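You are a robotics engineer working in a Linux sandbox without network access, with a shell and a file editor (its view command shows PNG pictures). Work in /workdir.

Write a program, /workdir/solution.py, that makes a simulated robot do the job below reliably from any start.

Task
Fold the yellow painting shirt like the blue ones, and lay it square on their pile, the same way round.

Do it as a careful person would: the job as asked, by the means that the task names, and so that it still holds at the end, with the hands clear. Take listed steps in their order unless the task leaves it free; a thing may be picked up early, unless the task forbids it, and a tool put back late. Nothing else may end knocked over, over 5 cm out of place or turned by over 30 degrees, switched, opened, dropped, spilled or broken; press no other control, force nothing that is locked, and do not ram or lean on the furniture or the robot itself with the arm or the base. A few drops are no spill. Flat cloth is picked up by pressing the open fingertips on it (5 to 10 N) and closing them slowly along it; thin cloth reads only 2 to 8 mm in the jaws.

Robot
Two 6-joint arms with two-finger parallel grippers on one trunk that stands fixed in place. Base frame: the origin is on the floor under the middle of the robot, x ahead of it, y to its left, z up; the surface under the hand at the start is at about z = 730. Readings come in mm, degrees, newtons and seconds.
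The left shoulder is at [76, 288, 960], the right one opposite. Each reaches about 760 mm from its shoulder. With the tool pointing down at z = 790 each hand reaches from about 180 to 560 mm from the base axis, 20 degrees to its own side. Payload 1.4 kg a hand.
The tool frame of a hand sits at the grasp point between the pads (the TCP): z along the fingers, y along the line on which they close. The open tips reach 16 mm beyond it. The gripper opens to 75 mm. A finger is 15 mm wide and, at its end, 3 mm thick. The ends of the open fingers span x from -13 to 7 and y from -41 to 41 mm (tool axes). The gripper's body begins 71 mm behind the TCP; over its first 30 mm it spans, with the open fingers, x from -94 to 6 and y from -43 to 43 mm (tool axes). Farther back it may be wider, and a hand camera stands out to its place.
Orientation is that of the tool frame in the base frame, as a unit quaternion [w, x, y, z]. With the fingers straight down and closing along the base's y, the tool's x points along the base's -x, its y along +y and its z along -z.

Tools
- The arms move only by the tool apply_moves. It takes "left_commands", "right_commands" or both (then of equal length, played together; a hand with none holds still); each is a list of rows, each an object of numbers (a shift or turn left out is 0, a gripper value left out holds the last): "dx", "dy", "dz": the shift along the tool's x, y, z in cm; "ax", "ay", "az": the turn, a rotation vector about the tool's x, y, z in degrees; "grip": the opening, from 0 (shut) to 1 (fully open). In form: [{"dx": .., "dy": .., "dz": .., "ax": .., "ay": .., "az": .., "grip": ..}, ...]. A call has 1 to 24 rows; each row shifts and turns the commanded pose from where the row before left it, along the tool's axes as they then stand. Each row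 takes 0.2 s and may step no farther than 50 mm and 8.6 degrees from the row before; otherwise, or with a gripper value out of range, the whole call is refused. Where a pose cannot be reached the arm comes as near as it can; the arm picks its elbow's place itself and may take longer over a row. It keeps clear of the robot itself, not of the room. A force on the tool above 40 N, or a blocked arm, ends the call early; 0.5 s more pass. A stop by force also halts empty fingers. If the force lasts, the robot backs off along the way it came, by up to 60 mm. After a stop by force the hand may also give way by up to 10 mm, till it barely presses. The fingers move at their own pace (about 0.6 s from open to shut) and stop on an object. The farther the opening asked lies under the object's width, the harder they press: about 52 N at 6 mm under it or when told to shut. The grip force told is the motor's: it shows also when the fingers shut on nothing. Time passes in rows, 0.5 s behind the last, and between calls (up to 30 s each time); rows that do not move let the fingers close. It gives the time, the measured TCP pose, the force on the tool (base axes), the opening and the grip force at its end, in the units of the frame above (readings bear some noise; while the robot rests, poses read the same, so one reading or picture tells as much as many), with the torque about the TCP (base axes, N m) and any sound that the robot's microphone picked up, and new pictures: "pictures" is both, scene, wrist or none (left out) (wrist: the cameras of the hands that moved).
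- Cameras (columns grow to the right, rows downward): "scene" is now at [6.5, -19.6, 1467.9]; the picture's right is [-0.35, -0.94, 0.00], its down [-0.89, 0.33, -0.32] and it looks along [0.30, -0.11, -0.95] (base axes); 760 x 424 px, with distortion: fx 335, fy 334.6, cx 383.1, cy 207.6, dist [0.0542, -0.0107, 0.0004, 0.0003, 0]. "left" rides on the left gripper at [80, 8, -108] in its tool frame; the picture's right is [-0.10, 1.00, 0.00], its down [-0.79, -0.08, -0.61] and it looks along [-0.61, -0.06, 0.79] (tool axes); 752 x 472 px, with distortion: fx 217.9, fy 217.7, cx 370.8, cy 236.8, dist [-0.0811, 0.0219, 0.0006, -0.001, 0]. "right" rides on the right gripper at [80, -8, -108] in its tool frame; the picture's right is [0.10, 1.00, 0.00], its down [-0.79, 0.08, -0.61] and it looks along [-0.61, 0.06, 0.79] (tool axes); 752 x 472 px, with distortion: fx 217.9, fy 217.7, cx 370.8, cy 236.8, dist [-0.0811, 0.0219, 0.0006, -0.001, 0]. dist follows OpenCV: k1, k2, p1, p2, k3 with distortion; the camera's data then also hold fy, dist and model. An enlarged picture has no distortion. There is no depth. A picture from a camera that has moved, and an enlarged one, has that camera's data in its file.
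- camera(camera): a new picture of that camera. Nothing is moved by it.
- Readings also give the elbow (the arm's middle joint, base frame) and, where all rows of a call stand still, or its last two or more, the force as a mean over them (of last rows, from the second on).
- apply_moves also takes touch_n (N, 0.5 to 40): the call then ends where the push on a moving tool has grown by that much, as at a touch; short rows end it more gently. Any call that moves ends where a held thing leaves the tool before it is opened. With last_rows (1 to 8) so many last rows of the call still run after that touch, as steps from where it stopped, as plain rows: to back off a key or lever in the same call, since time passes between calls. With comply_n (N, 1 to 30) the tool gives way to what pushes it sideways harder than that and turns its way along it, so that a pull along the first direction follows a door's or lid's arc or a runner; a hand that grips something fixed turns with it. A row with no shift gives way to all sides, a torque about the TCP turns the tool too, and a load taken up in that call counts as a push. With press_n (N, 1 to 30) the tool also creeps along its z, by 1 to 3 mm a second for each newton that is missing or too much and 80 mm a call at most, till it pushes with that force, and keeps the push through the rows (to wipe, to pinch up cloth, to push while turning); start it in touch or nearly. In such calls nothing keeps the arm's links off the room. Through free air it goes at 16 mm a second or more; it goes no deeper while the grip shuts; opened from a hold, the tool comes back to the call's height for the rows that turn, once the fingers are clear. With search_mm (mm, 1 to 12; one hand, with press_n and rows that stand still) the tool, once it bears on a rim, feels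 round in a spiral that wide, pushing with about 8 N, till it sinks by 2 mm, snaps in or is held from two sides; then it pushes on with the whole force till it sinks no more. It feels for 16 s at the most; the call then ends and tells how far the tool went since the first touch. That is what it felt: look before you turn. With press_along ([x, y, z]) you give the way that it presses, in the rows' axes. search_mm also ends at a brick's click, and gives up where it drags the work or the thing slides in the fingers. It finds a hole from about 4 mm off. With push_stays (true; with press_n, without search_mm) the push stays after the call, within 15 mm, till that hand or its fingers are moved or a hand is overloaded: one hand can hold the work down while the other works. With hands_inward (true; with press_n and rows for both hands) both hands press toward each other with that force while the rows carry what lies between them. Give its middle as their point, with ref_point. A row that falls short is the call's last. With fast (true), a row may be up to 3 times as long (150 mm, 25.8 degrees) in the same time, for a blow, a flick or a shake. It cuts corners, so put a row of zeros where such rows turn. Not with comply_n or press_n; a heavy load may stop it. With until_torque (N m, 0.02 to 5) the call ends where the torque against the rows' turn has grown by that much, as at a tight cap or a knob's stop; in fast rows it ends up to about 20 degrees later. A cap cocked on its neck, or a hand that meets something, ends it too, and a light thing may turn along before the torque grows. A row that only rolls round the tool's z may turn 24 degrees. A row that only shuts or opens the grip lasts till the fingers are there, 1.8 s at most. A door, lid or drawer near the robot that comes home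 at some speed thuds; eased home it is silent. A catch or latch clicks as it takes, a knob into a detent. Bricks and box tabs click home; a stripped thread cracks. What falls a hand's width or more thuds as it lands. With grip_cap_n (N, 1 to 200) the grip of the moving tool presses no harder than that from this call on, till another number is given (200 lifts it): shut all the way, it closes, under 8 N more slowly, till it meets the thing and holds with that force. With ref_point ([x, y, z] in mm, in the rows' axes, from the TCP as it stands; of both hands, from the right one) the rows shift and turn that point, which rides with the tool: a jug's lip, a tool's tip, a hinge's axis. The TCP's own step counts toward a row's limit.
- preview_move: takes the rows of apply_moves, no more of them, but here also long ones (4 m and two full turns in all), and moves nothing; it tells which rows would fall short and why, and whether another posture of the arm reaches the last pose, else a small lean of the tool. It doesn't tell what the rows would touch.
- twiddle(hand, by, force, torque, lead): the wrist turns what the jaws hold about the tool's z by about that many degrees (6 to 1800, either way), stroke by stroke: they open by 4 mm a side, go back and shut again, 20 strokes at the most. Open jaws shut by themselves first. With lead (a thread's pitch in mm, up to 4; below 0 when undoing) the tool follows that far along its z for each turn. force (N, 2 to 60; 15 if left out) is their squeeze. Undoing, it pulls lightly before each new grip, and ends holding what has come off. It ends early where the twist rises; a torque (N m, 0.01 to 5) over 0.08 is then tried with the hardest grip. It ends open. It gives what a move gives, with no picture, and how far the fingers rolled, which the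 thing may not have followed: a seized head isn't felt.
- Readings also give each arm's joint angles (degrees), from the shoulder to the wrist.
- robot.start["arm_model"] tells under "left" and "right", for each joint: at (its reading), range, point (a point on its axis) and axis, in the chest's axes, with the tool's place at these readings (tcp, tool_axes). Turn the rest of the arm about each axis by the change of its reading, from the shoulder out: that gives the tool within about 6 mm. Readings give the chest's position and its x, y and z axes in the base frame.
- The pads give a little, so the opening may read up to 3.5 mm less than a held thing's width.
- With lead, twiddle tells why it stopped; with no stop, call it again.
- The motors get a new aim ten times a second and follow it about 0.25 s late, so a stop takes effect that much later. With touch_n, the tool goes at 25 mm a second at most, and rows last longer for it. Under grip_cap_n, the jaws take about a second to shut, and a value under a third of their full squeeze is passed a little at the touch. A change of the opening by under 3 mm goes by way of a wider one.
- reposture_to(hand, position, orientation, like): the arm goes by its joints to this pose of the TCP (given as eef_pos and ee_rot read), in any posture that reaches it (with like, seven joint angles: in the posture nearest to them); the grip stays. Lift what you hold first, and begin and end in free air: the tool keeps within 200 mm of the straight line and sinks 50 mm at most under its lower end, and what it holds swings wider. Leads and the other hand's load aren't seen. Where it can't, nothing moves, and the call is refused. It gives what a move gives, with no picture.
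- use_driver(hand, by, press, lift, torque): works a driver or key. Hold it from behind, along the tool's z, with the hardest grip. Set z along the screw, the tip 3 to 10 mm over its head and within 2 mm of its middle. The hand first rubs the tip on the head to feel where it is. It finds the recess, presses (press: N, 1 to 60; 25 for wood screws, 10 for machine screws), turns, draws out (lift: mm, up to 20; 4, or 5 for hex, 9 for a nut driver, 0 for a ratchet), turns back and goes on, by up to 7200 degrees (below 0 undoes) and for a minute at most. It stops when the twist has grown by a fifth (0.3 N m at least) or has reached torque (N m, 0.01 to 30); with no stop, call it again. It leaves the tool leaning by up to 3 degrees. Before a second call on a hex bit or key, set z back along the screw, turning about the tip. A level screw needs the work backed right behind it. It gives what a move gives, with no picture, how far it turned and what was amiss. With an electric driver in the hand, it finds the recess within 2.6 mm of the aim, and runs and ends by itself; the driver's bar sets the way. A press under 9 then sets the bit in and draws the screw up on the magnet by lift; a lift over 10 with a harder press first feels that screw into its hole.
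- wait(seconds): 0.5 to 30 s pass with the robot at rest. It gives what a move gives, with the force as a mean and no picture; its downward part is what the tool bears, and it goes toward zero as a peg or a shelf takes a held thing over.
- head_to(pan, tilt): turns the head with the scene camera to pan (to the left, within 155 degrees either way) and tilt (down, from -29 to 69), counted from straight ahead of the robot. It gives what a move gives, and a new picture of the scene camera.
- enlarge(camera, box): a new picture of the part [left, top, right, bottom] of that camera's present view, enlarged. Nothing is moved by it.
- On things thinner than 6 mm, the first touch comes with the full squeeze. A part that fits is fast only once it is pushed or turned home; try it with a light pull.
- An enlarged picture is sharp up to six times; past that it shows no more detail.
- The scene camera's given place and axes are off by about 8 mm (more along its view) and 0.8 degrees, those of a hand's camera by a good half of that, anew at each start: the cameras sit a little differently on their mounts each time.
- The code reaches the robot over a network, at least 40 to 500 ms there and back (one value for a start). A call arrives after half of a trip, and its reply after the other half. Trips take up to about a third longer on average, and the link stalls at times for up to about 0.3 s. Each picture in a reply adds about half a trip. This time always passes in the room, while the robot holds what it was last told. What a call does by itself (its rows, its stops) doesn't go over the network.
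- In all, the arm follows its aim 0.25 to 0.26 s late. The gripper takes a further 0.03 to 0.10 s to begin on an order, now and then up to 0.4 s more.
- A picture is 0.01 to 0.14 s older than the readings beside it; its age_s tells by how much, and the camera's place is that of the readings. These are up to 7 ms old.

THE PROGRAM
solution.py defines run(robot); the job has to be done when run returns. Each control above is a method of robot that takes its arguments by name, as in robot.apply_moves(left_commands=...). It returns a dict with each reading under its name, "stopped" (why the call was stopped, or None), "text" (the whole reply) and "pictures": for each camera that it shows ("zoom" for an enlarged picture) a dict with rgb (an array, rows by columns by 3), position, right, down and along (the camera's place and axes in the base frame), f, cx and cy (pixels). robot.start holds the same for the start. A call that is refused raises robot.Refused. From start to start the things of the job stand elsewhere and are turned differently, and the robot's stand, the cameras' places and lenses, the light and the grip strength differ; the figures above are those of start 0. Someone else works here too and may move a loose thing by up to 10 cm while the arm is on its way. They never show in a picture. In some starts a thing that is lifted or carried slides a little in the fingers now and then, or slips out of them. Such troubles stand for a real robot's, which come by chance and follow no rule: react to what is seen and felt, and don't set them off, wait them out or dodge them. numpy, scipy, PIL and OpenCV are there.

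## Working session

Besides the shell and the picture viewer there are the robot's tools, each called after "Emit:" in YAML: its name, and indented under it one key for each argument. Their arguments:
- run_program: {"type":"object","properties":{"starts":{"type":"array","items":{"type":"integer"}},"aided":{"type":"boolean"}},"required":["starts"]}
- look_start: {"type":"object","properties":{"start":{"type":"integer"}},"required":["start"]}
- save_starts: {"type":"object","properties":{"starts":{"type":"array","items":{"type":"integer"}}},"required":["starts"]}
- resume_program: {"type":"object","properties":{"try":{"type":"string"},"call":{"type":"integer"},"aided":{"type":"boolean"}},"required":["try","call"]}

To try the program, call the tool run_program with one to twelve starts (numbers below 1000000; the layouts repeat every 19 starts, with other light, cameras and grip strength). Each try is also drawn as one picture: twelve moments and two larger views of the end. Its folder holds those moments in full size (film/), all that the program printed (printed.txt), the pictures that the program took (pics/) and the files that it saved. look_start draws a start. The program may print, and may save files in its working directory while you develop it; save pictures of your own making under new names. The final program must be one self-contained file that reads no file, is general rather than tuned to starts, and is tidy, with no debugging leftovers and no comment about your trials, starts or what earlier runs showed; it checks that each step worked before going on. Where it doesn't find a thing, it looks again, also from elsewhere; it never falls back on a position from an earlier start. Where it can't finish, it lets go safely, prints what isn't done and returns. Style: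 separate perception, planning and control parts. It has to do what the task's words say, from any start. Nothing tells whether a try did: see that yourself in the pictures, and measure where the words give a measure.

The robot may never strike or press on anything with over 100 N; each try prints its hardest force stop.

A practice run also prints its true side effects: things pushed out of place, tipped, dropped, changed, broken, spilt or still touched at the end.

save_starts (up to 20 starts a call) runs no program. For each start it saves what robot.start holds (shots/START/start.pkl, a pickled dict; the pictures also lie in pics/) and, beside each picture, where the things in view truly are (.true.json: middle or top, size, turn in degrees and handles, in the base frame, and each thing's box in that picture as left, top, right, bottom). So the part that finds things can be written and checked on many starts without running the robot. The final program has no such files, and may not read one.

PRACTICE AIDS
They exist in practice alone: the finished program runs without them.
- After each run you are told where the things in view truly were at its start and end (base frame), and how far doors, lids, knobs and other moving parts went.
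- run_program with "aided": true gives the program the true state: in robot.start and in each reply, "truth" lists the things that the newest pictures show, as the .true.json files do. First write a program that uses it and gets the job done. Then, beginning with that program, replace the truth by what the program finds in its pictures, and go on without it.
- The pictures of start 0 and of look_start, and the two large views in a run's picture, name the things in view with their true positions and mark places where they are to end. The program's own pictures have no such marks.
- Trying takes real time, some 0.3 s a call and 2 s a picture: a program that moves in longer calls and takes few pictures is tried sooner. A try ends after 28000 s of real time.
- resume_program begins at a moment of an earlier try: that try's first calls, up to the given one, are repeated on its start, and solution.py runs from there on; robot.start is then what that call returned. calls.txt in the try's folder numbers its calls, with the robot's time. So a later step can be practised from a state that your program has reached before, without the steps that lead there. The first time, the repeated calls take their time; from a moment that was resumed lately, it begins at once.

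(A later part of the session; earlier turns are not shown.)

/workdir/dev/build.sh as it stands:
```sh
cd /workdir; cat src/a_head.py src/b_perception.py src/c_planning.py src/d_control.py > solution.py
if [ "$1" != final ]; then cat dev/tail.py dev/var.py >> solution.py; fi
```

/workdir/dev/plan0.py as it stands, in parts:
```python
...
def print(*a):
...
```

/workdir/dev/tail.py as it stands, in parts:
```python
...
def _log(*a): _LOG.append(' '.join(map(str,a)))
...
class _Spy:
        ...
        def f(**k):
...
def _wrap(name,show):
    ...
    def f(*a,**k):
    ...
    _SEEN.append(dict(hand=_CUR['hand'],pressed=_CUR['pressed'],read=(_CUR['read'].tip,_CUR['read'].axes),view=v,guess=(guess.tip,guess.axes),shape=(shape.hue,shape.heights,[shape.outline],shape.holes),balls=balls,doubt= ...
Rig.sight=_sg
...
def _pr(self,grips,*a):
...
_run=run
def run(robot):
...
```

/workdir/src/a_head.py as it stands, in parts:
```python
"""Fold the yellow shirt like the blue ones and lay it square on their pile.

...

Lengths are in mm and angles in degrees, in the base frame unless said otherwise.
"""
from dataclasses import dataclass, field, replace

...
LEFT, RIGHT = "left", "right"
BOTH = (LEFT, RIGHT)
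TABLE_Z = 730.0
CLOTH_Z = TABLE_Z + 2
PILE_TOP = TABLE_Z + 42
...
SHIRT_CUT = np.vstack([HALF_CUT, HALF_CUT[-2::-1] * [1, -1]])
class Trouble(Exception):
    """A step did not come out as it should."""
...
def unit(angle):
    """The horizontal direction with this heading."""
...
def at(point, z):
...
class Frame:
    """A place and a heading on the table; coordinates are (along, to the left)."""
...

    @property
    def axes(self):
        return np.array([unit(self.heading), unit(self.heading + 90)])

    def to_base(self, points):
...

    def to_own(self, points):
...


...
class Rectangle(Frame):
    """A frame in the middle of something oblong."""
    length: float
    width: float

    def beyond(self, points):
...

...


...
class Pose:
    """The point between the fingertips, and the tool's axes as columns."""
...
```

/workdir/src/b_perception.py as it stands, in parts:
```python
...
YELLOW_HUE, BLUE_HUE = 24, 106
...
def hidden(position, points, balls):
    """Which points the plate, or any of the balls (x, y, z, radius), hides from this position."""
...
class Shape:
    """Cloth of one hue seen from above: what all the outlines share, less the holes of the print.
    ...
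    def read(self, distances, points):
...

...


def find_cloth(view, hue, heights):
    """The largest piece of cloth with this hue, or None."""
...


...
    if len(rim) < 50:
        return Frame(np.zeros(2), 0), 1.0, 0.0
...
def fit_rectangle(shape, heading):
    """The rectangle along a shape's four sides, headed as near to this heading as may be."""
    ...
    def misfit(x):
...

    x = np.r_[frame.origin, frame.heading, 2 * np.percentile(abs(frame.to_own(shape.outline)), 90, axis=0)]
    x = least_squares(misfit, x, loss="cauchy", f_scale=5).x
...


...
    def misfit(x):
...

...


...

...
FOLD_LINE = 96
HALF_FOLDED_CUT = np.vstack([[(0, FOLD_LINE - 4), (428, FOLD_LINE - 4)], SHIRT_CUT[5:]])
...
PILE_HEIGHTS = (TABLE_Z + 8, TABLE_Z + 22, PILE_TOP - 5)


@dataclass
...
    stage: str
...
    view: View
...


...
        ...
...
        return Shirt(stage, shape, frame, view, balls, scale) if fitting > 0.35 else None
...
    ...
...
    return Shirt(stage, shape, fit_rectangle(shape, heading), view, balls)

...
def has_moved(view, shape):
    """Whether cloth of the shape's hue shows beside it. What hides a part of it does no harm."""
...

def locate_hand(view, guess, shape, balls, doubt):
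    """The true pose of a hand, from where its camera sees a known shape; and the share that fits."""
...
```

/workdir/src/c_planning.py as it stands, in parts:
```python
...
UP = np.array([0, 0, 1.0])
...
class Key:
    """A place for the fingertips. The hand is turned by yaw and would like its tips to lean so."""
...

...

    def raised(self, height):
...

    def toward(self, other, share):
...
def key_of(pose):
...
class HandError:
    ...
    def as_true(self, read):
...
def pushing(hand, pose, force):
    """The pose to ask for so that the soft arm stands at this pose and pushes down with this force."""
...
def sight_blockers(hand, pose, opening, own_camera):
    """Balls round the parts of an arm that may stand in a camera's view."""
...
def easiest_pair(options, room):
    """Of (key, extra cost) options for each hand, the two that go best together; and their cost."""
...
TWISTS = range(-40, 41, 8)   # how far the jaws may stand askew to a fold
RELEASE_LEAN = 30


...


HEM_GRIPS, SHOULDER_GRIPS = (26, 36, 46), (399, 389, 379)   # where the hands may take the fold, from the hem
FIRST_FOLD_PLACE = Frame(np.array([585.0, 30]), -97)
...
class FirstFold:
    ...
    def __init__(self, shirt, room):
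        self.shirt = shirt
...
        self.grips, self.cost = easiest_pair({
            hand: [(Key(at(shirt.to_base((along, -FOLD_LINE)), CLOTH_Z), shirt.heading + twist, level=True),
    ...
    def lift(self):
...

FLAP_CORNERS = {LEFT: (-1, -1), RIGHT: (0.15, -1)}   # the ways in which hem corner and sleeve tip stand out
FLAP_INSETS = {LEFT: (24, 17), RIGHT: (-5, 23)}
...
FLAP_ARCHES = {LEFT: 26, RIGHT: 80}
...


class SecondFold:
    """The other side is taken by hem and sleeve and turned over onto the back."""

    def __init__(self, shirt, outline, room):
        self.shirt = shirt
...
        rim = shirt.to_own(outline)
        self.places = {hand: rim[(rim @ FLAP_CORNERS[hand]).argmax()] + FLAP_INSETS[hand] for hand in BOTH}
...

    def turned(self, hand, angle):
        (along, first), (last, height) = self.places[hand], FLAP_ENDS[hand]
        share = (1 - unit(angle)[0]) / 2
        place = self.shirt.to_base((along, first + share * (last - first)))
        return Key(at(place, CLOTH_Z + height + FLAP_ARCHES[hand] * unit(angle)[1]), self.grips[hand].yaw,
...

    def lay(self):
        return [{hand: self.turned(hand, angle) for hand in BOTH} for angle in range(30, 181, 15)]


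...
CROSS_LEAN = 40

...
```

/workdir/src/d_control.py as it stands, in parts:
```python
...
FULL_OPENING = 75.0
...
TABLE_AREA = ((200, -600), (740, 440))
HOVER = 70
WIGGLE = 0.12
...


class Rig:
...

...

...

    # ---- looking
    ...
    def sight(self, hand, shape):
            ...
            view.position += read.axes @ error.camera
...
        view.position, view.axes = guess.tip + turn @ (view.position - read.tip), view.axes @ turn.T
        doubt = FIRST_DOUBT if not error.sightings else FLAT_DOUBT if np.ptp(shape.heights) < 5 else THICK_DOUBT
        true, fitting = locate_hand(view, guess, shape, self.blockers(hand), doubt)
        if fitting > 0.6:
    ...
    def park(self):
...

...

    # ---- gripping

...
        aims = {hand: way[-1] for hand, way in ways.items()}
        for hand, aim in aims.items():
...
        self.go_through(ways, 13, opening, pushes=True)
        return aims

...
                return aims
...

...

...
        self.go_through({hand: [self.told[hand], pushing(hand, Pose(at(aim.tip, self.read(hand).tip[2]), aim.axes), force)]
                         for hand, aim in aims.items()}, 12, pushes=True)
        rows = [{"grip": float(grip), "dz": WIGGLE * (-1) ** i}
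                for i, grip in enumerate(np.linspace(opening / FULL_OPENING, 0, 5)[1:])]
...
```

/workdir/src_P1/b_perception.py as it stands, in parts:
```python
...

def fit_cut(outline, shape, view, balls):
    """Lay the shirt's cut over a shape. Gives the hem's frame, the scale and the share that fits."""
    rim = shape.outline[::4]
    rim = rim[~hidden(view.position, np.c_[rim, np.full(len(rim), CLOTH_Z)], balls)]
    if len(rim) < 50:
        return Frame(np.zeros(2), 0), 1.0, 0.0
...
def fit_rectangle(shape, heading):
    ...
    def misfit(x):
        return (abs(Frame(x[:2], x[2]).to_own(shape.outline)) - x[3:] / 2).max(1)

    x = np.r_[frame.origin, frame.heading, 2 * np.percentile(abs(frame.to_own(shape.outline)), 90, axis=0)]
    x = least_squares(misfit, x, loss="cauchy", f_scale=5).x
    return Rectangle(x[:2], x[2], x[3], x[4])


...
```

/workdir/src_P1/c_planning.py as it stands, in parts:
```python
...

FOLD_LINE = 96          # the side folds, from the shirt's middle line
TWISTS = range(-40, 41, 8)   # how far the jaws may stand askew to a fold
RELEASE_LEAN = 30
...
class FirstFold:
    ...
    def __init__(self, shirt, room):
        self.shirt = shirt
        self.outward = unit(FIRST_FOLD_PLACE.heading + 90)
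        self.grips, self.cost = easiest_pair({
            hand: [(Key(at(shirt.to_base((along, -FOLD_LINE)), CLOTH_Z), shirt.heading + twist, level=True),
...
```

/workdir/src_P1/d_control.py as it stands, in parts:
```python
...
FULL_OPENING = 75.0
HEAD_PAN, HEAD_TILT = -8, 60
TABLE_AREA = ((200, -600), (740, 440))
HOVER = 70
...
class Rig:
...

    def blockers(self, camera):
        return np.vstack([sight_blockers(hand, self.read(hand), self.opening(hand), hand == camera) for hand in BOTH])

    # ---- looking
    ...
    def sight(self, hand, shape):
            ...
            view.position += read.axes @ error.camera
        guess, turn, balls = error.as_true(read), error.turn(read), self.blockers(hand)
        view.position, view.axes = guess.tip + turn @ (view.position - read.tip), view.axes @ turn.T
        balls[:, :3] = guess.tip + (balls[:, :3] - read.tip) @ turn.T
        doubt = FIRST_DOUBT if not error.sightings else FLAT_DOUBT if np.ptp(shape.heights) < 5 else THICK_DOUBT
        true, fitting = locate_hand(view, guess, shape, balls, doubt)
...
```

```bash
cd /workdir && cp -r src src_P1 && python3 - <<'E'
p='src/a_head.py';s=open(p).read()
s=s[s.index('from dataclasses'):]
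s='''"""Fold the yellow shirt like the blue ones and lay it square on their pile.

The job takes four holds, each with both hands:
1. The shirt is lifted by its right fold line and laid out face down, that side on its back.
2. The other side is turned onto the back, which leaves a strip.
3. The shoulders are turned over onto the hem, which leaves a packet, collar and print on top.
4. The packet is taken by its fold and drawn onto the pile.
Before each hold the hands clear the view, and what is seen of the shirt decides what comes next.

Lengths are in mm and angles in degrees, in the base frame unless said otherwise.
"""
'''+s
s=s.replace('''    length: float
    width: float
''','''    length: float
    width: float

    def beyond(self, points):
        """How far points lie outside the sides; below zero inside."""
        return (abs(self.to_own(points)) - [self.length / 2, self.width / 2]).max(-1)

    def surroundings(self, margin):
        half = np.array([self.length, self.width]) / 2 + margin
        return self.to_base(half * [(1, 1), (1, -1), (-1, -1), (-1, 1)])
''')
open(p,'w').write(s)

p='src/b_perception.py';s=open(p).read()
s=s.replace('''        return (abs(Frame(x[:2], x[2]).to_own(shape.outline)) - x[3:] / 2).max(1)
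''','''        return Rectangle(x[:2], *x[2:]).beyond(shape.outline)
''')
s=s.replace('''    return Rectangle(x[:2], x[2], x[3], x[4])
''','''    return Rectangle(x[:2], *x[2:])


def refit_rectangle(guess, rim):
    """Where a rectangle of known size lies, told by a part of its rim."""
    def misfit(x):
        moved = replace(guess, origin=guess.origin + x[:2], heading=guess.heading + x[2])
        return np.r_[moved.beyond(rim), np.tile(x / 3, 4)]

    x = np.zeros(3)
    for softness in (30, 12, 5):
        x = least_squares(misfit, x, loss="cauchy", f_scale=softness).x
    return replace(guess, origin=guess.origin + x[:2], heading=guess.heading + x[2])


OPEN, HALF_FOLDED, STRIP, PACKET, STACKED = "open", "folded on one side", "a strip", "folded", "on the pile"

# The cut as it lies after the first fold, and the heights of the cloth's rim at each stage.
FOLD_LINE = 96
HALF_FOLDED_CUT = np.vstack([[(0, FOLD_LINE - 4), (428, FOLD_LINE - 4)], SHIRT_CUT[5:]])
RIM_HEIGHTS = {OPEN: (CLOTH_Z,), HALF_FOLDED: (CLOTH_Z, CLOTH_Z + 4), STRIP: (CLOTH_Z + 1, CLOTH_Z + 9),
               PACKET: (CLOTH_Z + 3, CLOTH_Z + 18), STACKED: (PILE_TOP + 3, PILE_TOP + 18)}
PILE_HEIGHTS = (TABLE_Z + 8, TABLE_Z + 22, PILE_TOP - 5)


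@dataclass
class Shirt:
    """The yellow shirt: how far it is folded, its shape, and its frame, which points to the collar."""
    stage: str
    shape: Shape
    frame: Frame
    scale: float = 1.0


def recognise_shirt(view, balls, pile):
    """The yellow shirt at one of its stages, or None."""
    seen = find_cloth(view, YELLOW_HUE, RIM_HEIGHTS[OPEN])
    if seen is None or seen.area < 24e3:
        return None
    if seen.area > 86e3:
        stage, cut = (OPEN, SHIRT_CUT) if seen.area > 132e3 else (HALF_FOLDED, HALF_FOLDED_CUT)
        frame, scale, fitting = fit_cut(cut, seen.open_rim(view, balls))
        outline = frame.to_base(cut * scale) if stage == OPEN and fitting > 0.95 else seen.outline
        shape = Shape(YELLOW_HUE, RIM_HEIGHTS[stage], [outline], seen.holes)
        return Shirt(stage, shape, frame, scale) if fitting > 0.35 else None
    on_pile = pile.beyond(seen.outline.mean(0)) < 25
    stage, heading = (STACKED, pile.heading) if on_pile else (STRIP, -90) if seen.area > 58e3 else (PACKET, 80)
    shape = find_cloth(view, YELLOW_HUE, RIM_HEIGHTS[stage])
    return Shirt(stage, shape, fit_rectangle(shape, heading))
''')
a=s.index('    @property\n    def print_middle');b=s.index('def find_cloth')
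s=s[:a]+'''    def open_rim(self, view, balls):
        """The points of the rim where the cloth ends, rather than passes behind the robot."""
        rim = self.outline[::4]
        return rim[~hidden(view.position, np.c_[rim, np.full(len(rim), self.heights[0])], balls)]


'''+s[b:]
s=s.replace('''def fit_cut(outline, shape, view, balls):
    """Lay the shirt's cut over a shape. Gives the hem's frame, the scale and the share that fits."""
    rim = shape.outline[::4]
    rim = rim[~hidden(view.position, np.c_[rim, np.full(len(rim), CLOTH_Z)], balls)]
''','''def fit_cut(outline, rim):
    """Lay the shirt's cut over a rim. Gives the hem's frame, the scale and the share that fits."""
''')
open(p,'w').write(s)

p='src/c_planning.py';s=open(p).read()
s=s.replace("FOLD_LINE = 96          # the side folds, from the shirt's middle line\n","")
s=s.replace('''    def raised(self, height):
        return replace(self, tip=self.tip + height * UP)
''','''    def shifted(self, shift):
        return replace(self, tip=self.tip + shift)

    def raised(self, height):
        return self.shifted(height * UP)
''')
s=s.replace('''        self.outward = unit(FIRST_FOLD_PLACE.heading + 90)
''','''        self.strokes = {hand: at(10 * unit(FIRST_FOLD_PLACE.heading + 90), 0) for hand in BOTH}
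''')
a=s.index('# The cut as it lies after the first fold')
s=s[:a]+'''FLAP_CORNERS = {LEFT: (-1, -1), RIGHT: (0.15, -1)}   # the ways in which hem corner and sleeve tip stand out
FLAP_INSETS = {LEFT: (24, 17), RIGHT: (-5, 23)}
FLAP_YAWS = {LEFT: 0, RIGHT: 180}
FLAP_ENDS = {LEFT: (-74, 12), RIGHT: (-8, 18)}   # where they are set down: across, and how high
FLAP_ARCHES = {LEFT: 26, RIGHT: 80}
FLAP_STROKES = {LEFT: (0, 42), RIGHT: (0, 42)}


class SecondFold:
    """The other side is taken by hem and sleeve and turned over onto the back."""

    def __init__(self, shirt, outline, room):
        self.shirt = shirt
        self.strokes = {hand: at(FLAP_STROKES[hand] @ shirt.axes, 0) for hand in BOTH}
        rim = shirt.to_own(outline)
        self.places = {hand: rim[(rim @ FLAP_CORNERS[hand]).argmax()] + FLAP_INSETS[hand] for hand in BOTH}
        self.grips, _ = easiest_pair({
            hand: grip_options(at(shirt.to_base(place), CLOTH_Z), shirt.heading + FLAP_YAWS[hand])
            for hand, place in self.places.items()}, room)

    def turned(self, hand, angle):
        (along, first), (last, height) = self.places[hand], FLAP_ENDS[hand]
        share = (1 - unit(angle)[0]) / 2
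        place = self.shirt.to_base((along, first + share * (last - first)))
        return Key(at(place, CLOTH_Z + height + FLAP_ARCHES[hand] * unit(angle)[1]), self.grips[hand].yaw,
                   -RELEASE_LEAN * share * self.shirt.axes[1])

    def lay(self):
        return [{hand: self.turned(hand, angle) for hand in BOTH} for angle in range(30, 181, 15)]


SIDES = {LEFT: -1, RIGHT: 1}   # of the strip, which lies with its collar to the robot's right
COLLAR_INSETS = {LEFT: (-36, -7), RIGHT: (-38, 12)}   # from the collar's points to the grips
SHOULDER_YAWS = {LEFT: (85, 95), RIGHT: (138, 138)}   # as the shoulders are taken, and as they are laid down
SHOULDER_STROKES = {LEFT: (-30, -8), RIGHT: (-28, 16)}
SHOULDER_SPREAD = 5
PACKET_END_Y = 110   # the strip is first drawn along till its hem is here, in reach of both hands
DRAW_SLACK = 27
CROSS_WAY = ((230, 130), (130, 130), (50, 85), (-16, 28))   # from the hem, and how high
CROSS_LEAN = 40


class CrossFold:
    """The strip is taken by its shoulders and its upper half turned over onto the lower."""

    def __init__(self, strip, outline, room):
        self.hem = hem = Frame(strip.to_base((-strip.length / 2, 0)), strip.heading)
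        self.strokes = {hand: at(SHOULDER_STROKES[hand] @ hem.axes, 0) for hand in BOTH}
        rim = hem.to_own(outline)
        self.places = {}
        for hand, side in SIDES.items():
            half = rim[side * rim[:, 1] > 30]
            self.places[hand] = half[half[:, 0] > half[:, 0].max() - 2].mean(0) + COLLAR_INSETS[hand]
        self.grips, _ = easiest_pair({
            hand: grip_options(at(hem.to_base(place), CLOTH_Z + 2), hem.heading + SHOULDER_YAWS[hand][0])
            for hand, place in self.places.items()}, room)

    def turned(self, hand, along, height, share):
        (first, last), grip = SHOULDER_YAWS[hand], self.grips[hand]
        place = self.hem.to_base((along, self.places[hand][1] + SIDES[hand] * SHOULDER_SPREAD))
        return Key(at(place, CLOTH_Z + height), grip.yaw + share * (last - first),
                   grip.lean + share * CROSS_LEAN * self.hem.axes[0])

    def lay(self):
        drawn = max(0, self.hem.origin[1] - PACKET_END_Y)
        middle = np.mean([place[0] for place in self.places.values()])
        draw = [{hand: self.turned(hand, place[0] + farther, height, 0) for hand, place in self.places.items()}
                for farther, height in ((0, 45), (drawn - DRAW_SLACK, 110))]
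        return draw + [{hand: self.turned(hand, drawn + along + middle - place[0], height, share)
                        for hand, place in self.places.items()}
                       for (along, height), share in zip(CROSS_WAY, (0.3, 0.7, 1, 1))]


SPINE_INSET = (20, 22)   # from the packet's fold and from its sides
SPINE_YAWS = {LEFT: -110, RIGHT: -42}
TOW_LEAN = 20
PLACE_BIAS = (4, 0)   # from the pile's middle to the packet's, which settles toward the hands when let go
# The left hand's way in to its last place: beyond it, to its left, how high, and the packet's turn.
TOW_CURVE = ((95, 58, 100, 60), (82, 34, 102, 45), (68, 17, 102, 30), (53, 6, 98, 15), (38, 0, 90, 0), (20, 0, 78, 0))
END_HEIGHT = 68


class Tow:
    """The packet is taken by its fold, drawn low over the table and in a curve up onto the pile."""

    def __init__(self, packet, room):
        self.packet = packet
        self.places = {hand: np.array([SPINE_INSET[0] - packet.length / 2, side * (SPINE_INSET[1] - packet.width / 2)])
                       for hand, side in SIDES.items()}
        self.grips, _ = easiest_pair({
            hand: grip_options(at(packet.to_base(place), CLOTH_Z + 5), packet.heading + SPINE_YAWS[hand])
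            for hand, place in self.places.items()}, room)

    def hands(self, packet, height):
        """Where the hands are when they hold the packet at this place."""
        turn = Frame(np.zeros(2), packet.heading - self.packet.heading)
        return {hand: Key(at(packet.to_base(self.places[hand]), CLOTH_Z + height), grip.yaw + turn.heading,
                          turn.to_base(grip.lean) + TOW_LEAN * unit(packet.heading))
                for hand, grip in self.grips.items()}

    def led_by_left(self, place, height, heading):
        return self.hands(Frame(Frame(place, heading).to_base(-self.places[LEFT]), heading), height)

    def goal(self, pile, short=0):
        """Where the packet is to lie on the pile, or this far short of that."""
        return replace(self.packet, origin=pile.to_base(np.add(PLACE_BIAS, (short, 0))), heading=pile.heading)

    def toward(self, pile):
        end = Frame(self.goal(pile).to_base(self.places[LEFT]), pile.heading)
        curve = [(end.to_base(place), height, end.heading + turn) for *place, height, turn in TOW_CURVE]
        first, (entry, _, heading) = self.grips[LEFT].tip[:2], curve[0]
        line = [(first + share * (entry - first), height, self.packet.heading + turned * (heading - self.packet.heading))
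                for share, height, turned in ((0.1, 40, 0.1), (0.55, 88, 0.7))]
        return [self.led_by_left(*place) for place in line + curve]
'''
s=s.replace('''RELEASE_LEAN = 30
''','''RELEASE_LEAN = 30


def grip_options(tip, yaw):
    return [(Key(tip, yaw + twist, level=True), twist ** 2) for twist in TWISTS]

''')
open(p,'w').write(s)

p='src/d_control.py';s=open(p).read()
s=s.replace('''    def blockers(self, camera):
        return np.vstack([sight_blockers(hand, self.read(hand), self.opening(hand), hand == camera) for hand in BOTH])
''','''    def true(self, hand):
        return self.errors[hand].as_true(self.read(hand))

    def blockers(self, camera="scene"):
        return np.vstack([sight_blockers(hand, self.true(hand), self.opening(hand), hand == camera) for hand in BOTH])
''')
s=s.replace('''        guess, turn, balls = error.as_true(read), error.turn(read), self.blockers(hand)
''','''        guess, turn = error.as_true(read), error.turn(read)
''').replace('''        balls[:, :3] = guess.tip + (balls[:, :3] - read.tip) @ turn.T
''','').replace("locate_hand(view, guess, shape, balls, doubt)","locate_hand(view, guess, shape, self.blockers(hand), doubt)")
a=s.index('    # ---- gripping')
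s=s[:a]+'''    def settle(self, keys):
        """Ask for as much more as the soft arms have stayed behind these keys."""
        lags = {hand: np.clip(key.tip - self.true(hand).tip, -15, 15) for hand, key in keys.items()}
        if max(map(np.linalg.norm, lags.values())) > 5:
            self.go_through({hand: [self.told[hand], replace(self.told[hand], tip=self.told[hand].tip + 0.8 * lag)]
                             for hand, lag in lags.items()}, 10)

    # ---- gripping

    def touch(self, grips, opening):
        """Set the open fingertips lightly on the cloth, level. Gives the poses aimed at."""
        ways = self.route([{hand: key.raised(height) for hand, key in grips.items()} for height in (24, 0)])
        aims = {hand: way[-1] for hand, way in ways.items()}
        for hand, aim in aims.items():
            ways[hand][-2:] = [Pose(aim.tip + 24 * UP, aim.axes), aim, pushing(hand, Pose(aim.tip - 3 * UP, aim.axes), 3)]
        self.go_through(ways, 13, opening, pushes=True)
        return aims

    def place_fingers(self, grips, shape, opening):
        """Touch the cloth, and again while a hand's camera shows its fingers off their place."""
        aims, keys = {}, grips
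        for attempt in range(3):
            aims.update(self.touch(keys, opening))
            for hand in keys:
                self.errors[hand].tip[2] = grips[hand].tip[2] - self.read(hand).tip[2]
                self.sight(hand, shape)
            keys = {hand: grips[hand].shifted(at(aims[hand].tip - self.read(hand).tip, 0)) for hand in keys
                    if np.linalg.norm((self.true(hand).tip - grips[hand].tip)[:2]) > FINGER_TOLERANCE}
            if not keys or attempt == 2:
                return aims
            self.rise({hand: aims[hand] for hand in keys}, 22)

    def rise(self, aims, height):
        self.go_through({hand: [self.told[hand], Pose(aim.tip + height * UP, aim.axes)] for hand, aim in aims.items()}, 25)

    def shut(self, aims, opening, force):
        """Push the fingertips on the cloth, close them slowly along it, and take the push off."""
        self.go_through({hand: [self.told[hand], pushing(hand, Pose(at(aim.tip, self.read(hand).tip[2]), aim.axes), force)]
                         for hand, aim in aims.items()}, 12, pushes=True)
        rows = [{"grip": float(grip), "dz": WIGGLE * (-1) ** i}
                for i, grip in enumerate(np.linspace(opening / FULL_OPENING, 0, 5)[1:])]
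        if self.play({hand: rows for hand in aims}):
            self.play({hand: [{"grip": 0.0}] for hand in aims})
        self.rise(aims, 12)

    def pinch(self, grips, shape, opening, thinnest):
        """Pinch up cloth at each grip; a hand that got too little tries again, wider and harder."""
        for attempt in range(4):
            wide = opening + 5 * attempt
            self.shut(self.place_fingers(grips, shape, wide), wide, 7 + attempt)
            grips = {hand: key for hand, key in grips.items() if self.opening(hand) < thinnest - 0.2 * attempt}
            if not grips:
                return
        raise Trouble("the cloth could not be pinched up")

    def carry(self, keys, stride):
        self.follow(keys, stride)
        if min(self.opening(hand) for hand in keys[0]) < 0.5:
            raise Trouble("the cloth slipped out of the fingers")

    def let_go(self, strokes, opening=28):
        """Open the jaws while they stroke the cloth's edge outward, and draw them off."""
        self.follow([{hand: replace(self.here(hand).shifted(stroke), firmness=10) for hand, stroke in strokes.items()}],
                    max(20, *map(np.linalg.norm, strokes.values())) / 5, opening)
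        ways_out = {}
        for hand, stroke in strokes.items():
            back = -self.true(hand).axes[:, 2]
            ways_out[hand] = back if back @ stroke > -0.3 * np.linalg.norm(stroke) else UP
        self.follow([{hand: replace(self.here(hand).shifted(back * way + height * UP), firmness=3)
                      for hand, way in ways_out.items()} for back, height in ((22, 4), (35, 22), (45, 60))], 20)


# ======================================================================================
# Control: the job
# ======================================================================================

# For each stage: how wide the jaws open to pinch, and the least that they must then hold.
PINCHES = {OPEN: (38, 2.1), HALF_FOLDED: (30, 1.2), STRIP: (38, 2.1), PACKET: (46, 2.5)}
FLAP_RELEASE = 28
MOST_HOLDS = 9


class Job:
    def __init__(self, robot):
        self.rig = Rig(robot)
        self.blue = None

    # ---- looking

    def find_pile(self, view):
        """Note where the pile is, if all of it shows in this view."""
        rig, blue = self.rig, find_cloth(view, BLUE_HUE, PILE_HEIGHTS)
        if blue is not None and blue.area > 30e3:
            self.blue = find_cloth(rig.look(blue.outline), BLUE_HUE, PILE_HEIGHTS) or blue
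            rig.room.pile = fit_rectangle(self.blue, 0)

    def survey(self):
        """Clear the view and find the pile and the shirt, with the head turned elsewhere if need be."""
        rig = self.rig
        rig.park()
        for attempt, (pan, tilt) in enumerate(HEAD_TURNS):
            if attempt or rig.scene is None:
                rig.turn_head(pan, tilt)
            view = rig.look(TABLE_AREA)
            if self.blue is None:
                self.find_pile(view)
            seen = find_cloth(view, YELLOW_HUE, RIM_HEIGHTS[OPEN])
            shirt = seen and self.blue and recognise_shirt(rig.look(seen.outline), rig.blockers(), rig.room.pile)
            if shirt:
                return shirt
        return None

    def calibrate(self, shirt):
        """Correct the scene camera's place by the open shirt's size, and by where the hands see it."""
        rig, camera = self.rig, self.rig.scene
        shift = camera.axes[2] * (camera.position[2] - CLOTH_Z) * (1 / shirt.scale - 1) / camera.axes[2, 2]
        shirt = self.shift_scene(shift, shirt)
        middle = shirt.frame.to_base((150, 0))
        rig.travel({hand: Key(at((350, middle[1] / 2 + y), 880), 0) for hand, y in zip(BOTH, (110, -110))}, FULL_OPENING)
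        if not all([rig.sight(hand, shirt.shape) for hand in BOTH]):
            raise Trouble("a hand's camera did not find the shirt")
        shift = at(-np.mean([error.tip for error in rig.errors.values()], 0), 0)
        for error in rig.errors.values():
            error.tip = error.tip + shift
        return self.shift_scene(shift, shirt)

    def shift_scene(self, shift, shirt):
        rig = self.rig
        rig.scene_shift += shift
        shirt.view.position += shift
        rig.room.pile.origin += shift[:2]
        return recognise_shirt(shirt.view, shirt.balls, rig.room.pile) or shirt

    # ---- the holds

    def take(self, grips, shirt):
        rig = self.rig
        opening, thinnest = PINCHES[shirt.stage]
        rig.travel({hand: key.raised(HOVER) for hand, key in grips.items()}, opening)
        if has_moved(rig.look(TABLE_AREA), shirt.shape):
            raise Trouble("the shirt was moved")
        rig.pinch(grips, shirt.shape, opening, thinnest)

    def fold_first_side(self, shirt):
        rig = self.rig
        if not all(error.sightings for error in rig.errors.values()):
            shirt = self.calibrate(shirt)
        plan = FirstFold(shirt.frame, rig.room)
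        self.take(plan.grips, shirt)
        rig.carry(plan.lift(), 34)
        rig.carry(plan.lay(), 26)
        rig.let_go(plan.strokes)

    def fold_second_side(self, shirt):
        rig = self.rig
        plan = SecondFold(shirt.frame, shirt.shape.outline, rig.room)
        self.take(plan.grips, shirt)
        way = plan.lay()
        rig.carry(way, 26)
        rig.settle(way[-1])
        rig.let_go(plan.strokes, FLAP_RELEASE)

    def fold_across(self, shirt):
        rig = self.rig
        plan = CrossFold(shirt.frame, shirt.shape.outline, rig.room)
        self.take(plan.grips, shirt)
        way = plan.lay()
        rig.carry(way, 26)
        rig.settle(way[-1])
        rig.let_go(plan.strokes)

    def stack(self, shirt):
        rig = self.rig
        self.find_pile(rig.look(TABLE_AREA))
        pile, before = rig.room.pile, replace(rig.errors[RIGHT])
        rig.travel({RIGHT: Key(at(pile.to_base((-20, -20)), 900), -40)}, FULL_OPENING)
        rig.sight(RIGHT, self.blue)
        error_at_pile, rig.errors[RIGHT] = rig.errors[RIGHT].tip, before
        plan = Tow(shirt.frame, rig.room)
        self.take(plan.grips, shirt)
        change = at(error_at_pile - rig.errors[RIGHT].tip, 0)
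        for error in rig.errors.values():
            error.tip = error.tip + change
        way = plan.toward(pile)
        rig.carry(way, 22)
        rig.settle(way[-1])
        self.square_up(plan, pile)
        rig.let_go({hand: at(-10 * unit(pile.heading), 0) for hand in BOTH})

    def square_up(self, plan, pile):
        """Look how the packet trails, and draw it the last of the way so that it comes to lie square."""
        rig, expected = self.rig, plan.goal(pile, TOW_CURVE[-1][0])
        view = rig.look(expected.surroundings(50))
        shape = find_cloth(view, YELLOW_HUE, RIM_HEIGHTS[STACKED])
        aim = plan.goal(pile)
        if shape is not None:
            rim = shape.open_rim(view, rig.blockers())
            seen = refit_rectangle(expected, rim[expected.to_own(rim)[:, 0] > -50])
            off = np.clip(expected.to_own(seen.origin) * (0.5, 1), (-10, -30), (10, 30))
            aim = Frame(aim.to_base(-off), aim.heading - np.clip(seen.heading - expected.heading, -12, 12))
        last = plan.hands(aim, END_HEIGHT)
        rig.carry([last], 8)
        rig.settle(last)

    def run(self):
        """Gives None when the shirt lies on the pile, else what is not done."""
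        holds = {OPEN: self.fold_first_side, HALF_FOLDED: self.fold_second_side,
                 STRIP: self.fold_across, PACKET: self.stack}
        for _ in range(MOST_HOLDS):
            shirt = self.survey()
            if shirt is None:
                return "the pile or the shirt was not found, or the shirt lies crumpled"
            if shirt.stage == STACKED:
                return None
            holds[shirt.stage](shirt)
        return f"the shirt is {shirt.stage}, and not on the pile"


def run(robot):
    undone = Job(robot).run()
    print("Not done: " + undone if undone else "Done: the shirt lies folded on the pile.")
'''
s=s.replace("HEAD_PAN, HEAD_TILT = -8, 60\n","HEAD_TURNS = ((-8, 60), (-25, 62), (12, 56))\n").replace("WIGGLE = 0.12\n","WIGGLE = 0.12\nFINGER_TOLERANCE = 5.5\n")
open(p,'w').write(s)

p='src/b_perception.py';s=open(p).read()
s=s.replace('''    frame: Frame
    scale: float = 1.0
''','''    frame: Frame
    view: View
    balls: np.ndarray
    scale: float = 1.0
''').replace("Shirt(stage, shape, frame, scale)","Shirt(stage, shape, frame, view, balls, scale)").replace("Shirt(stage, shape, fit_rectangle(shape, heading))","Shirt(stage, shape, fit_rectangle(shape, heading), view, balls)")
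open(p,'w').write(s)

p='dev/tail.py';s=open(p).read()
a=s.index('def _pr(');b=s.index('_run=run')
s=s[:a]+'''Rig.sight=_sg
_pf=Rig.place_fingers
def _pr(self,grips,*a):
    r=_pf(self,grips,*a);_log('     miss',*[(self.true(h).tip-k.tip)[:2] for h,k in grips.items()],'elbow',*[self.reply[h+'_joint angles'][3] for h in grips]);return r
Rig.place_fingers=_pr
_wrap('refit_rectangle',lambda r,g,rim:'%s h%.1f n%d'%(r.origin-g.origin,r.heading-g.heading,len(rim)))
_wrap('recognise_shirt',lambda r,*a:r and (r.stage,int(r.shape.area)))
'''+s[b:]
s=s.replace("_press=Rig.press;","")
open(p,'w').write(s)
E
cat > dev/dryflow.py <<'E'
rig.sight=lambda *a:True
plan=FirstFold(shirt,rig.room)
out.append('A%d %s'%(plan.cost,[int(round(k.yaw-shirt.heading)) for k in plan.grips.values()]))
def take(g): rig.travel({h:k.raised(HOVER) for h,k in g.items()},40);rig.shut(rig.touch(g,40),40,7)
def leans(): out[0]+=' '+''.join(str(key_of(rig.told[h]).lean.round().astype(int)) for h in BOTH)
def show(n,c): out[0]+=' | %s %s'%(n,''.join('(%d %d %s)'%(k.tip[0],k.yaw,k.lean.round().astype(int)) for k in c.grips.values()))
import os;H=os.environ.get('H','1234')
f.tag='park';rig.park()
if '1' in H:
    f.tag='look';rig.travel({hand: Key(at((350, shirt.origin[1] / 2 + y), 880), 0) for hand, y in zip(BOTH, (110, -110))})
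    f.tag='take1';take(plan.grips)
    f.tag='lift';rig.carry(plan.lift(),34);f.tag='out';rig.carry(plan.lay(),26);leans()
    f.tag='letgo1';rig.let_go(plan.strokes);f.tag='park1';rig.park()
half=Frame(FIRST_FOLD_PLACE.to_base((-212,-93)),FIRST_FOLD_PLACE.heading)
for n,c in ((2,SecondFold(half,half.to_base(HALF_FOLDED_CUT*.98),rig.room)),(3,CrossFold(Rectangle(half.to_base((212,0)),half.heading,424,182),half.to_base([(0,90),(440,56),(440,-56),(0,-90)]),rig.room))):
    if str(n) in H: show('',c);f.tag='take%d'%n;take(c.grips);f.tag='lay%d'%n;rig.carry(c.lay(),26);leans();f.tag='letgo%d'%n;rig.let_go(c.strokes);f.tag='park%d'%n;rig.park()
if '4' in H:
    f.tag='pile';rig.travel({RIGHT: Key(at(pile.to_base((-20,-20)), 900), -40)})
    c=Tow(Rectangle(np.array([508.,25]),88,205,182),rig.room);show('T',c)
    f.tag='take4';take(c.grips);f.tag='tow';rig.carry(c.toward(pile),22);leans();f.tag='last';rig.carry([c.hands(c.goal(pile),END_HEIGHT)],8);leans()
    f.tag='letgo4';rig.let_go({h:at((-10,0),0) for h in BOTH});f.tag='park4';rig.park()
E
cat > dev/var.py <<'E'
_A=dict(SHOULDER_YAWS={'left':(85,95),'right':(138,138)})
_B=dict(SHOULDER_YAWS={'left':(85,95),'right':(130,60)})
_C=dict(SHOULDER_YAWS={'left':(50,125),'right':(138,70)},COLLAR_INSETS={'left':(-36,-12),'right':(-38,12)})
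_D=dict(SHOULDER_YAWS={'left':(70,110),'right':(165,110)},COLLAR_INSETS={'left':(-34,-4),'right':(-36,12)})
_a={}
_b=dict(FLAP_ENDS={'left':(-74,12),'right':(22,45)},FLAP_ARCHES={'left':26,'right':60},FLAP_RELEASE=40)
_c=dict(FLAP_STROKES={'left':(0,42),'right':(-22,44)},FLAP_INSETS={'left':(24,17),'right':(-8,22)},FLAP_YAWS={'left':0,'right':165})
_VARIANTS={1:{**_A,**_b},2:{**_B,**_c},3:{**_C,**_a},4:{**_D,**_b},7:{**_A,**_c},8:{**_B,**_a},10:{**_C,**_b},14:{**_D,**_c},16:{**_B,**_b},18:{**_C,**_c},13:{**_B,**_b},9:{**_A,**_a}}
E
sh dev/build.sh; time H=234 sh dev/dryall.sh "1 2 10" "3 4 16"
```

```text
== 1 t77 cpu24 A816 [24, 16] |  (370 -97 [0 0])(246 83 [0 0]) [-20   2][-6 21] |  (406 -12 [35 -7])(537 41 [12 10]) [ 30 -45][47 19] | T (436 -22 [ 33 -13])(574 46 [17 17]) [ -4 -45][ 5 12] [-13 -46][ 2 14]
== 2 t76 cpu25 A281 [8, 8] |  (370 -97 [0 0])(245 68 [-1 -4]) [-20   2][-7 16] |  (406 -12 [35 -7])(537 41 [12 10]) [ 34 -49][35 22] | T (436 -22 [ 33 -13])(574 46 [17 17]) [ 12 -72][ 37 -12] [ 10 -67][ 37 -12]
   !! letgo4 ikl 5 [ 265. -414.  800.][  6. -66.]
== 10 t77 cpu24 A558 [8, 16] |  (370 -97 [0 0])(246 83 [0 0]) [-20   2][-6 21] |  (401 -47 [ 22 -23])(537 41 [9 8]) [ 12 -57][39 16] | T (436 -22 [ 33 -13])(574 46 [17 17]) [  6 -41][ 9 -8] [  8 -37][ 3 -3]
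== 3 t78 cpu21 A639 [16, 16] |  (370 -97 [0 0])(246 83 [0 0]) [-20   2][-7  9] |  (401 -47 [ 22 -23])(537 41 [9 8]) [ 12 -57][39 16] | T (436 -22 [ 33 -13])(574 46 [17 17]) [ 12 -72][ 37 -12] [ 10 -67][ 37 -12]
   !! letgo4 ikl 5 [ 265. -414.  800.][  6. -66.]
== 4 t77 cpu23 A422 [16, 0] |  (370 -97 [0 0])(246 83 [0 0]) [-20   2][-6 21] |  (409 -27 [ 29 -15])(536 68 [ 7 19]) [ 24 -52][46 15] | T (436 -22 [ 33 -13])(574 46 [17 17]) [ -4 -71][ 37 -12] [-12 -68][ 37 -12]
   !! last tabl 8 [ 225. -414.  800.][-12. -68.]
   !! letgo4 ikl 4 [ 215. -414.  800.][-16. -67.] tabl 8 [ 221. -414.  800.][-13. -68.]
== 16 t76 cpu24 A475 [0, 16] |  (370 -97 [0 0])(246 83 [0 0]) [-20   2][-6 21] |  (406 -12 [35 -7])(537 41 [12 10]) [ 34 -49][35 22] | T (436 -22 [ 33 -13])(574 46 [17 17]) [ 13 -47][ 37 -12] [ 13 -47][ 23 -16]
real	1m13.806s
user	2m19.155s
sys	0m2.384s
```

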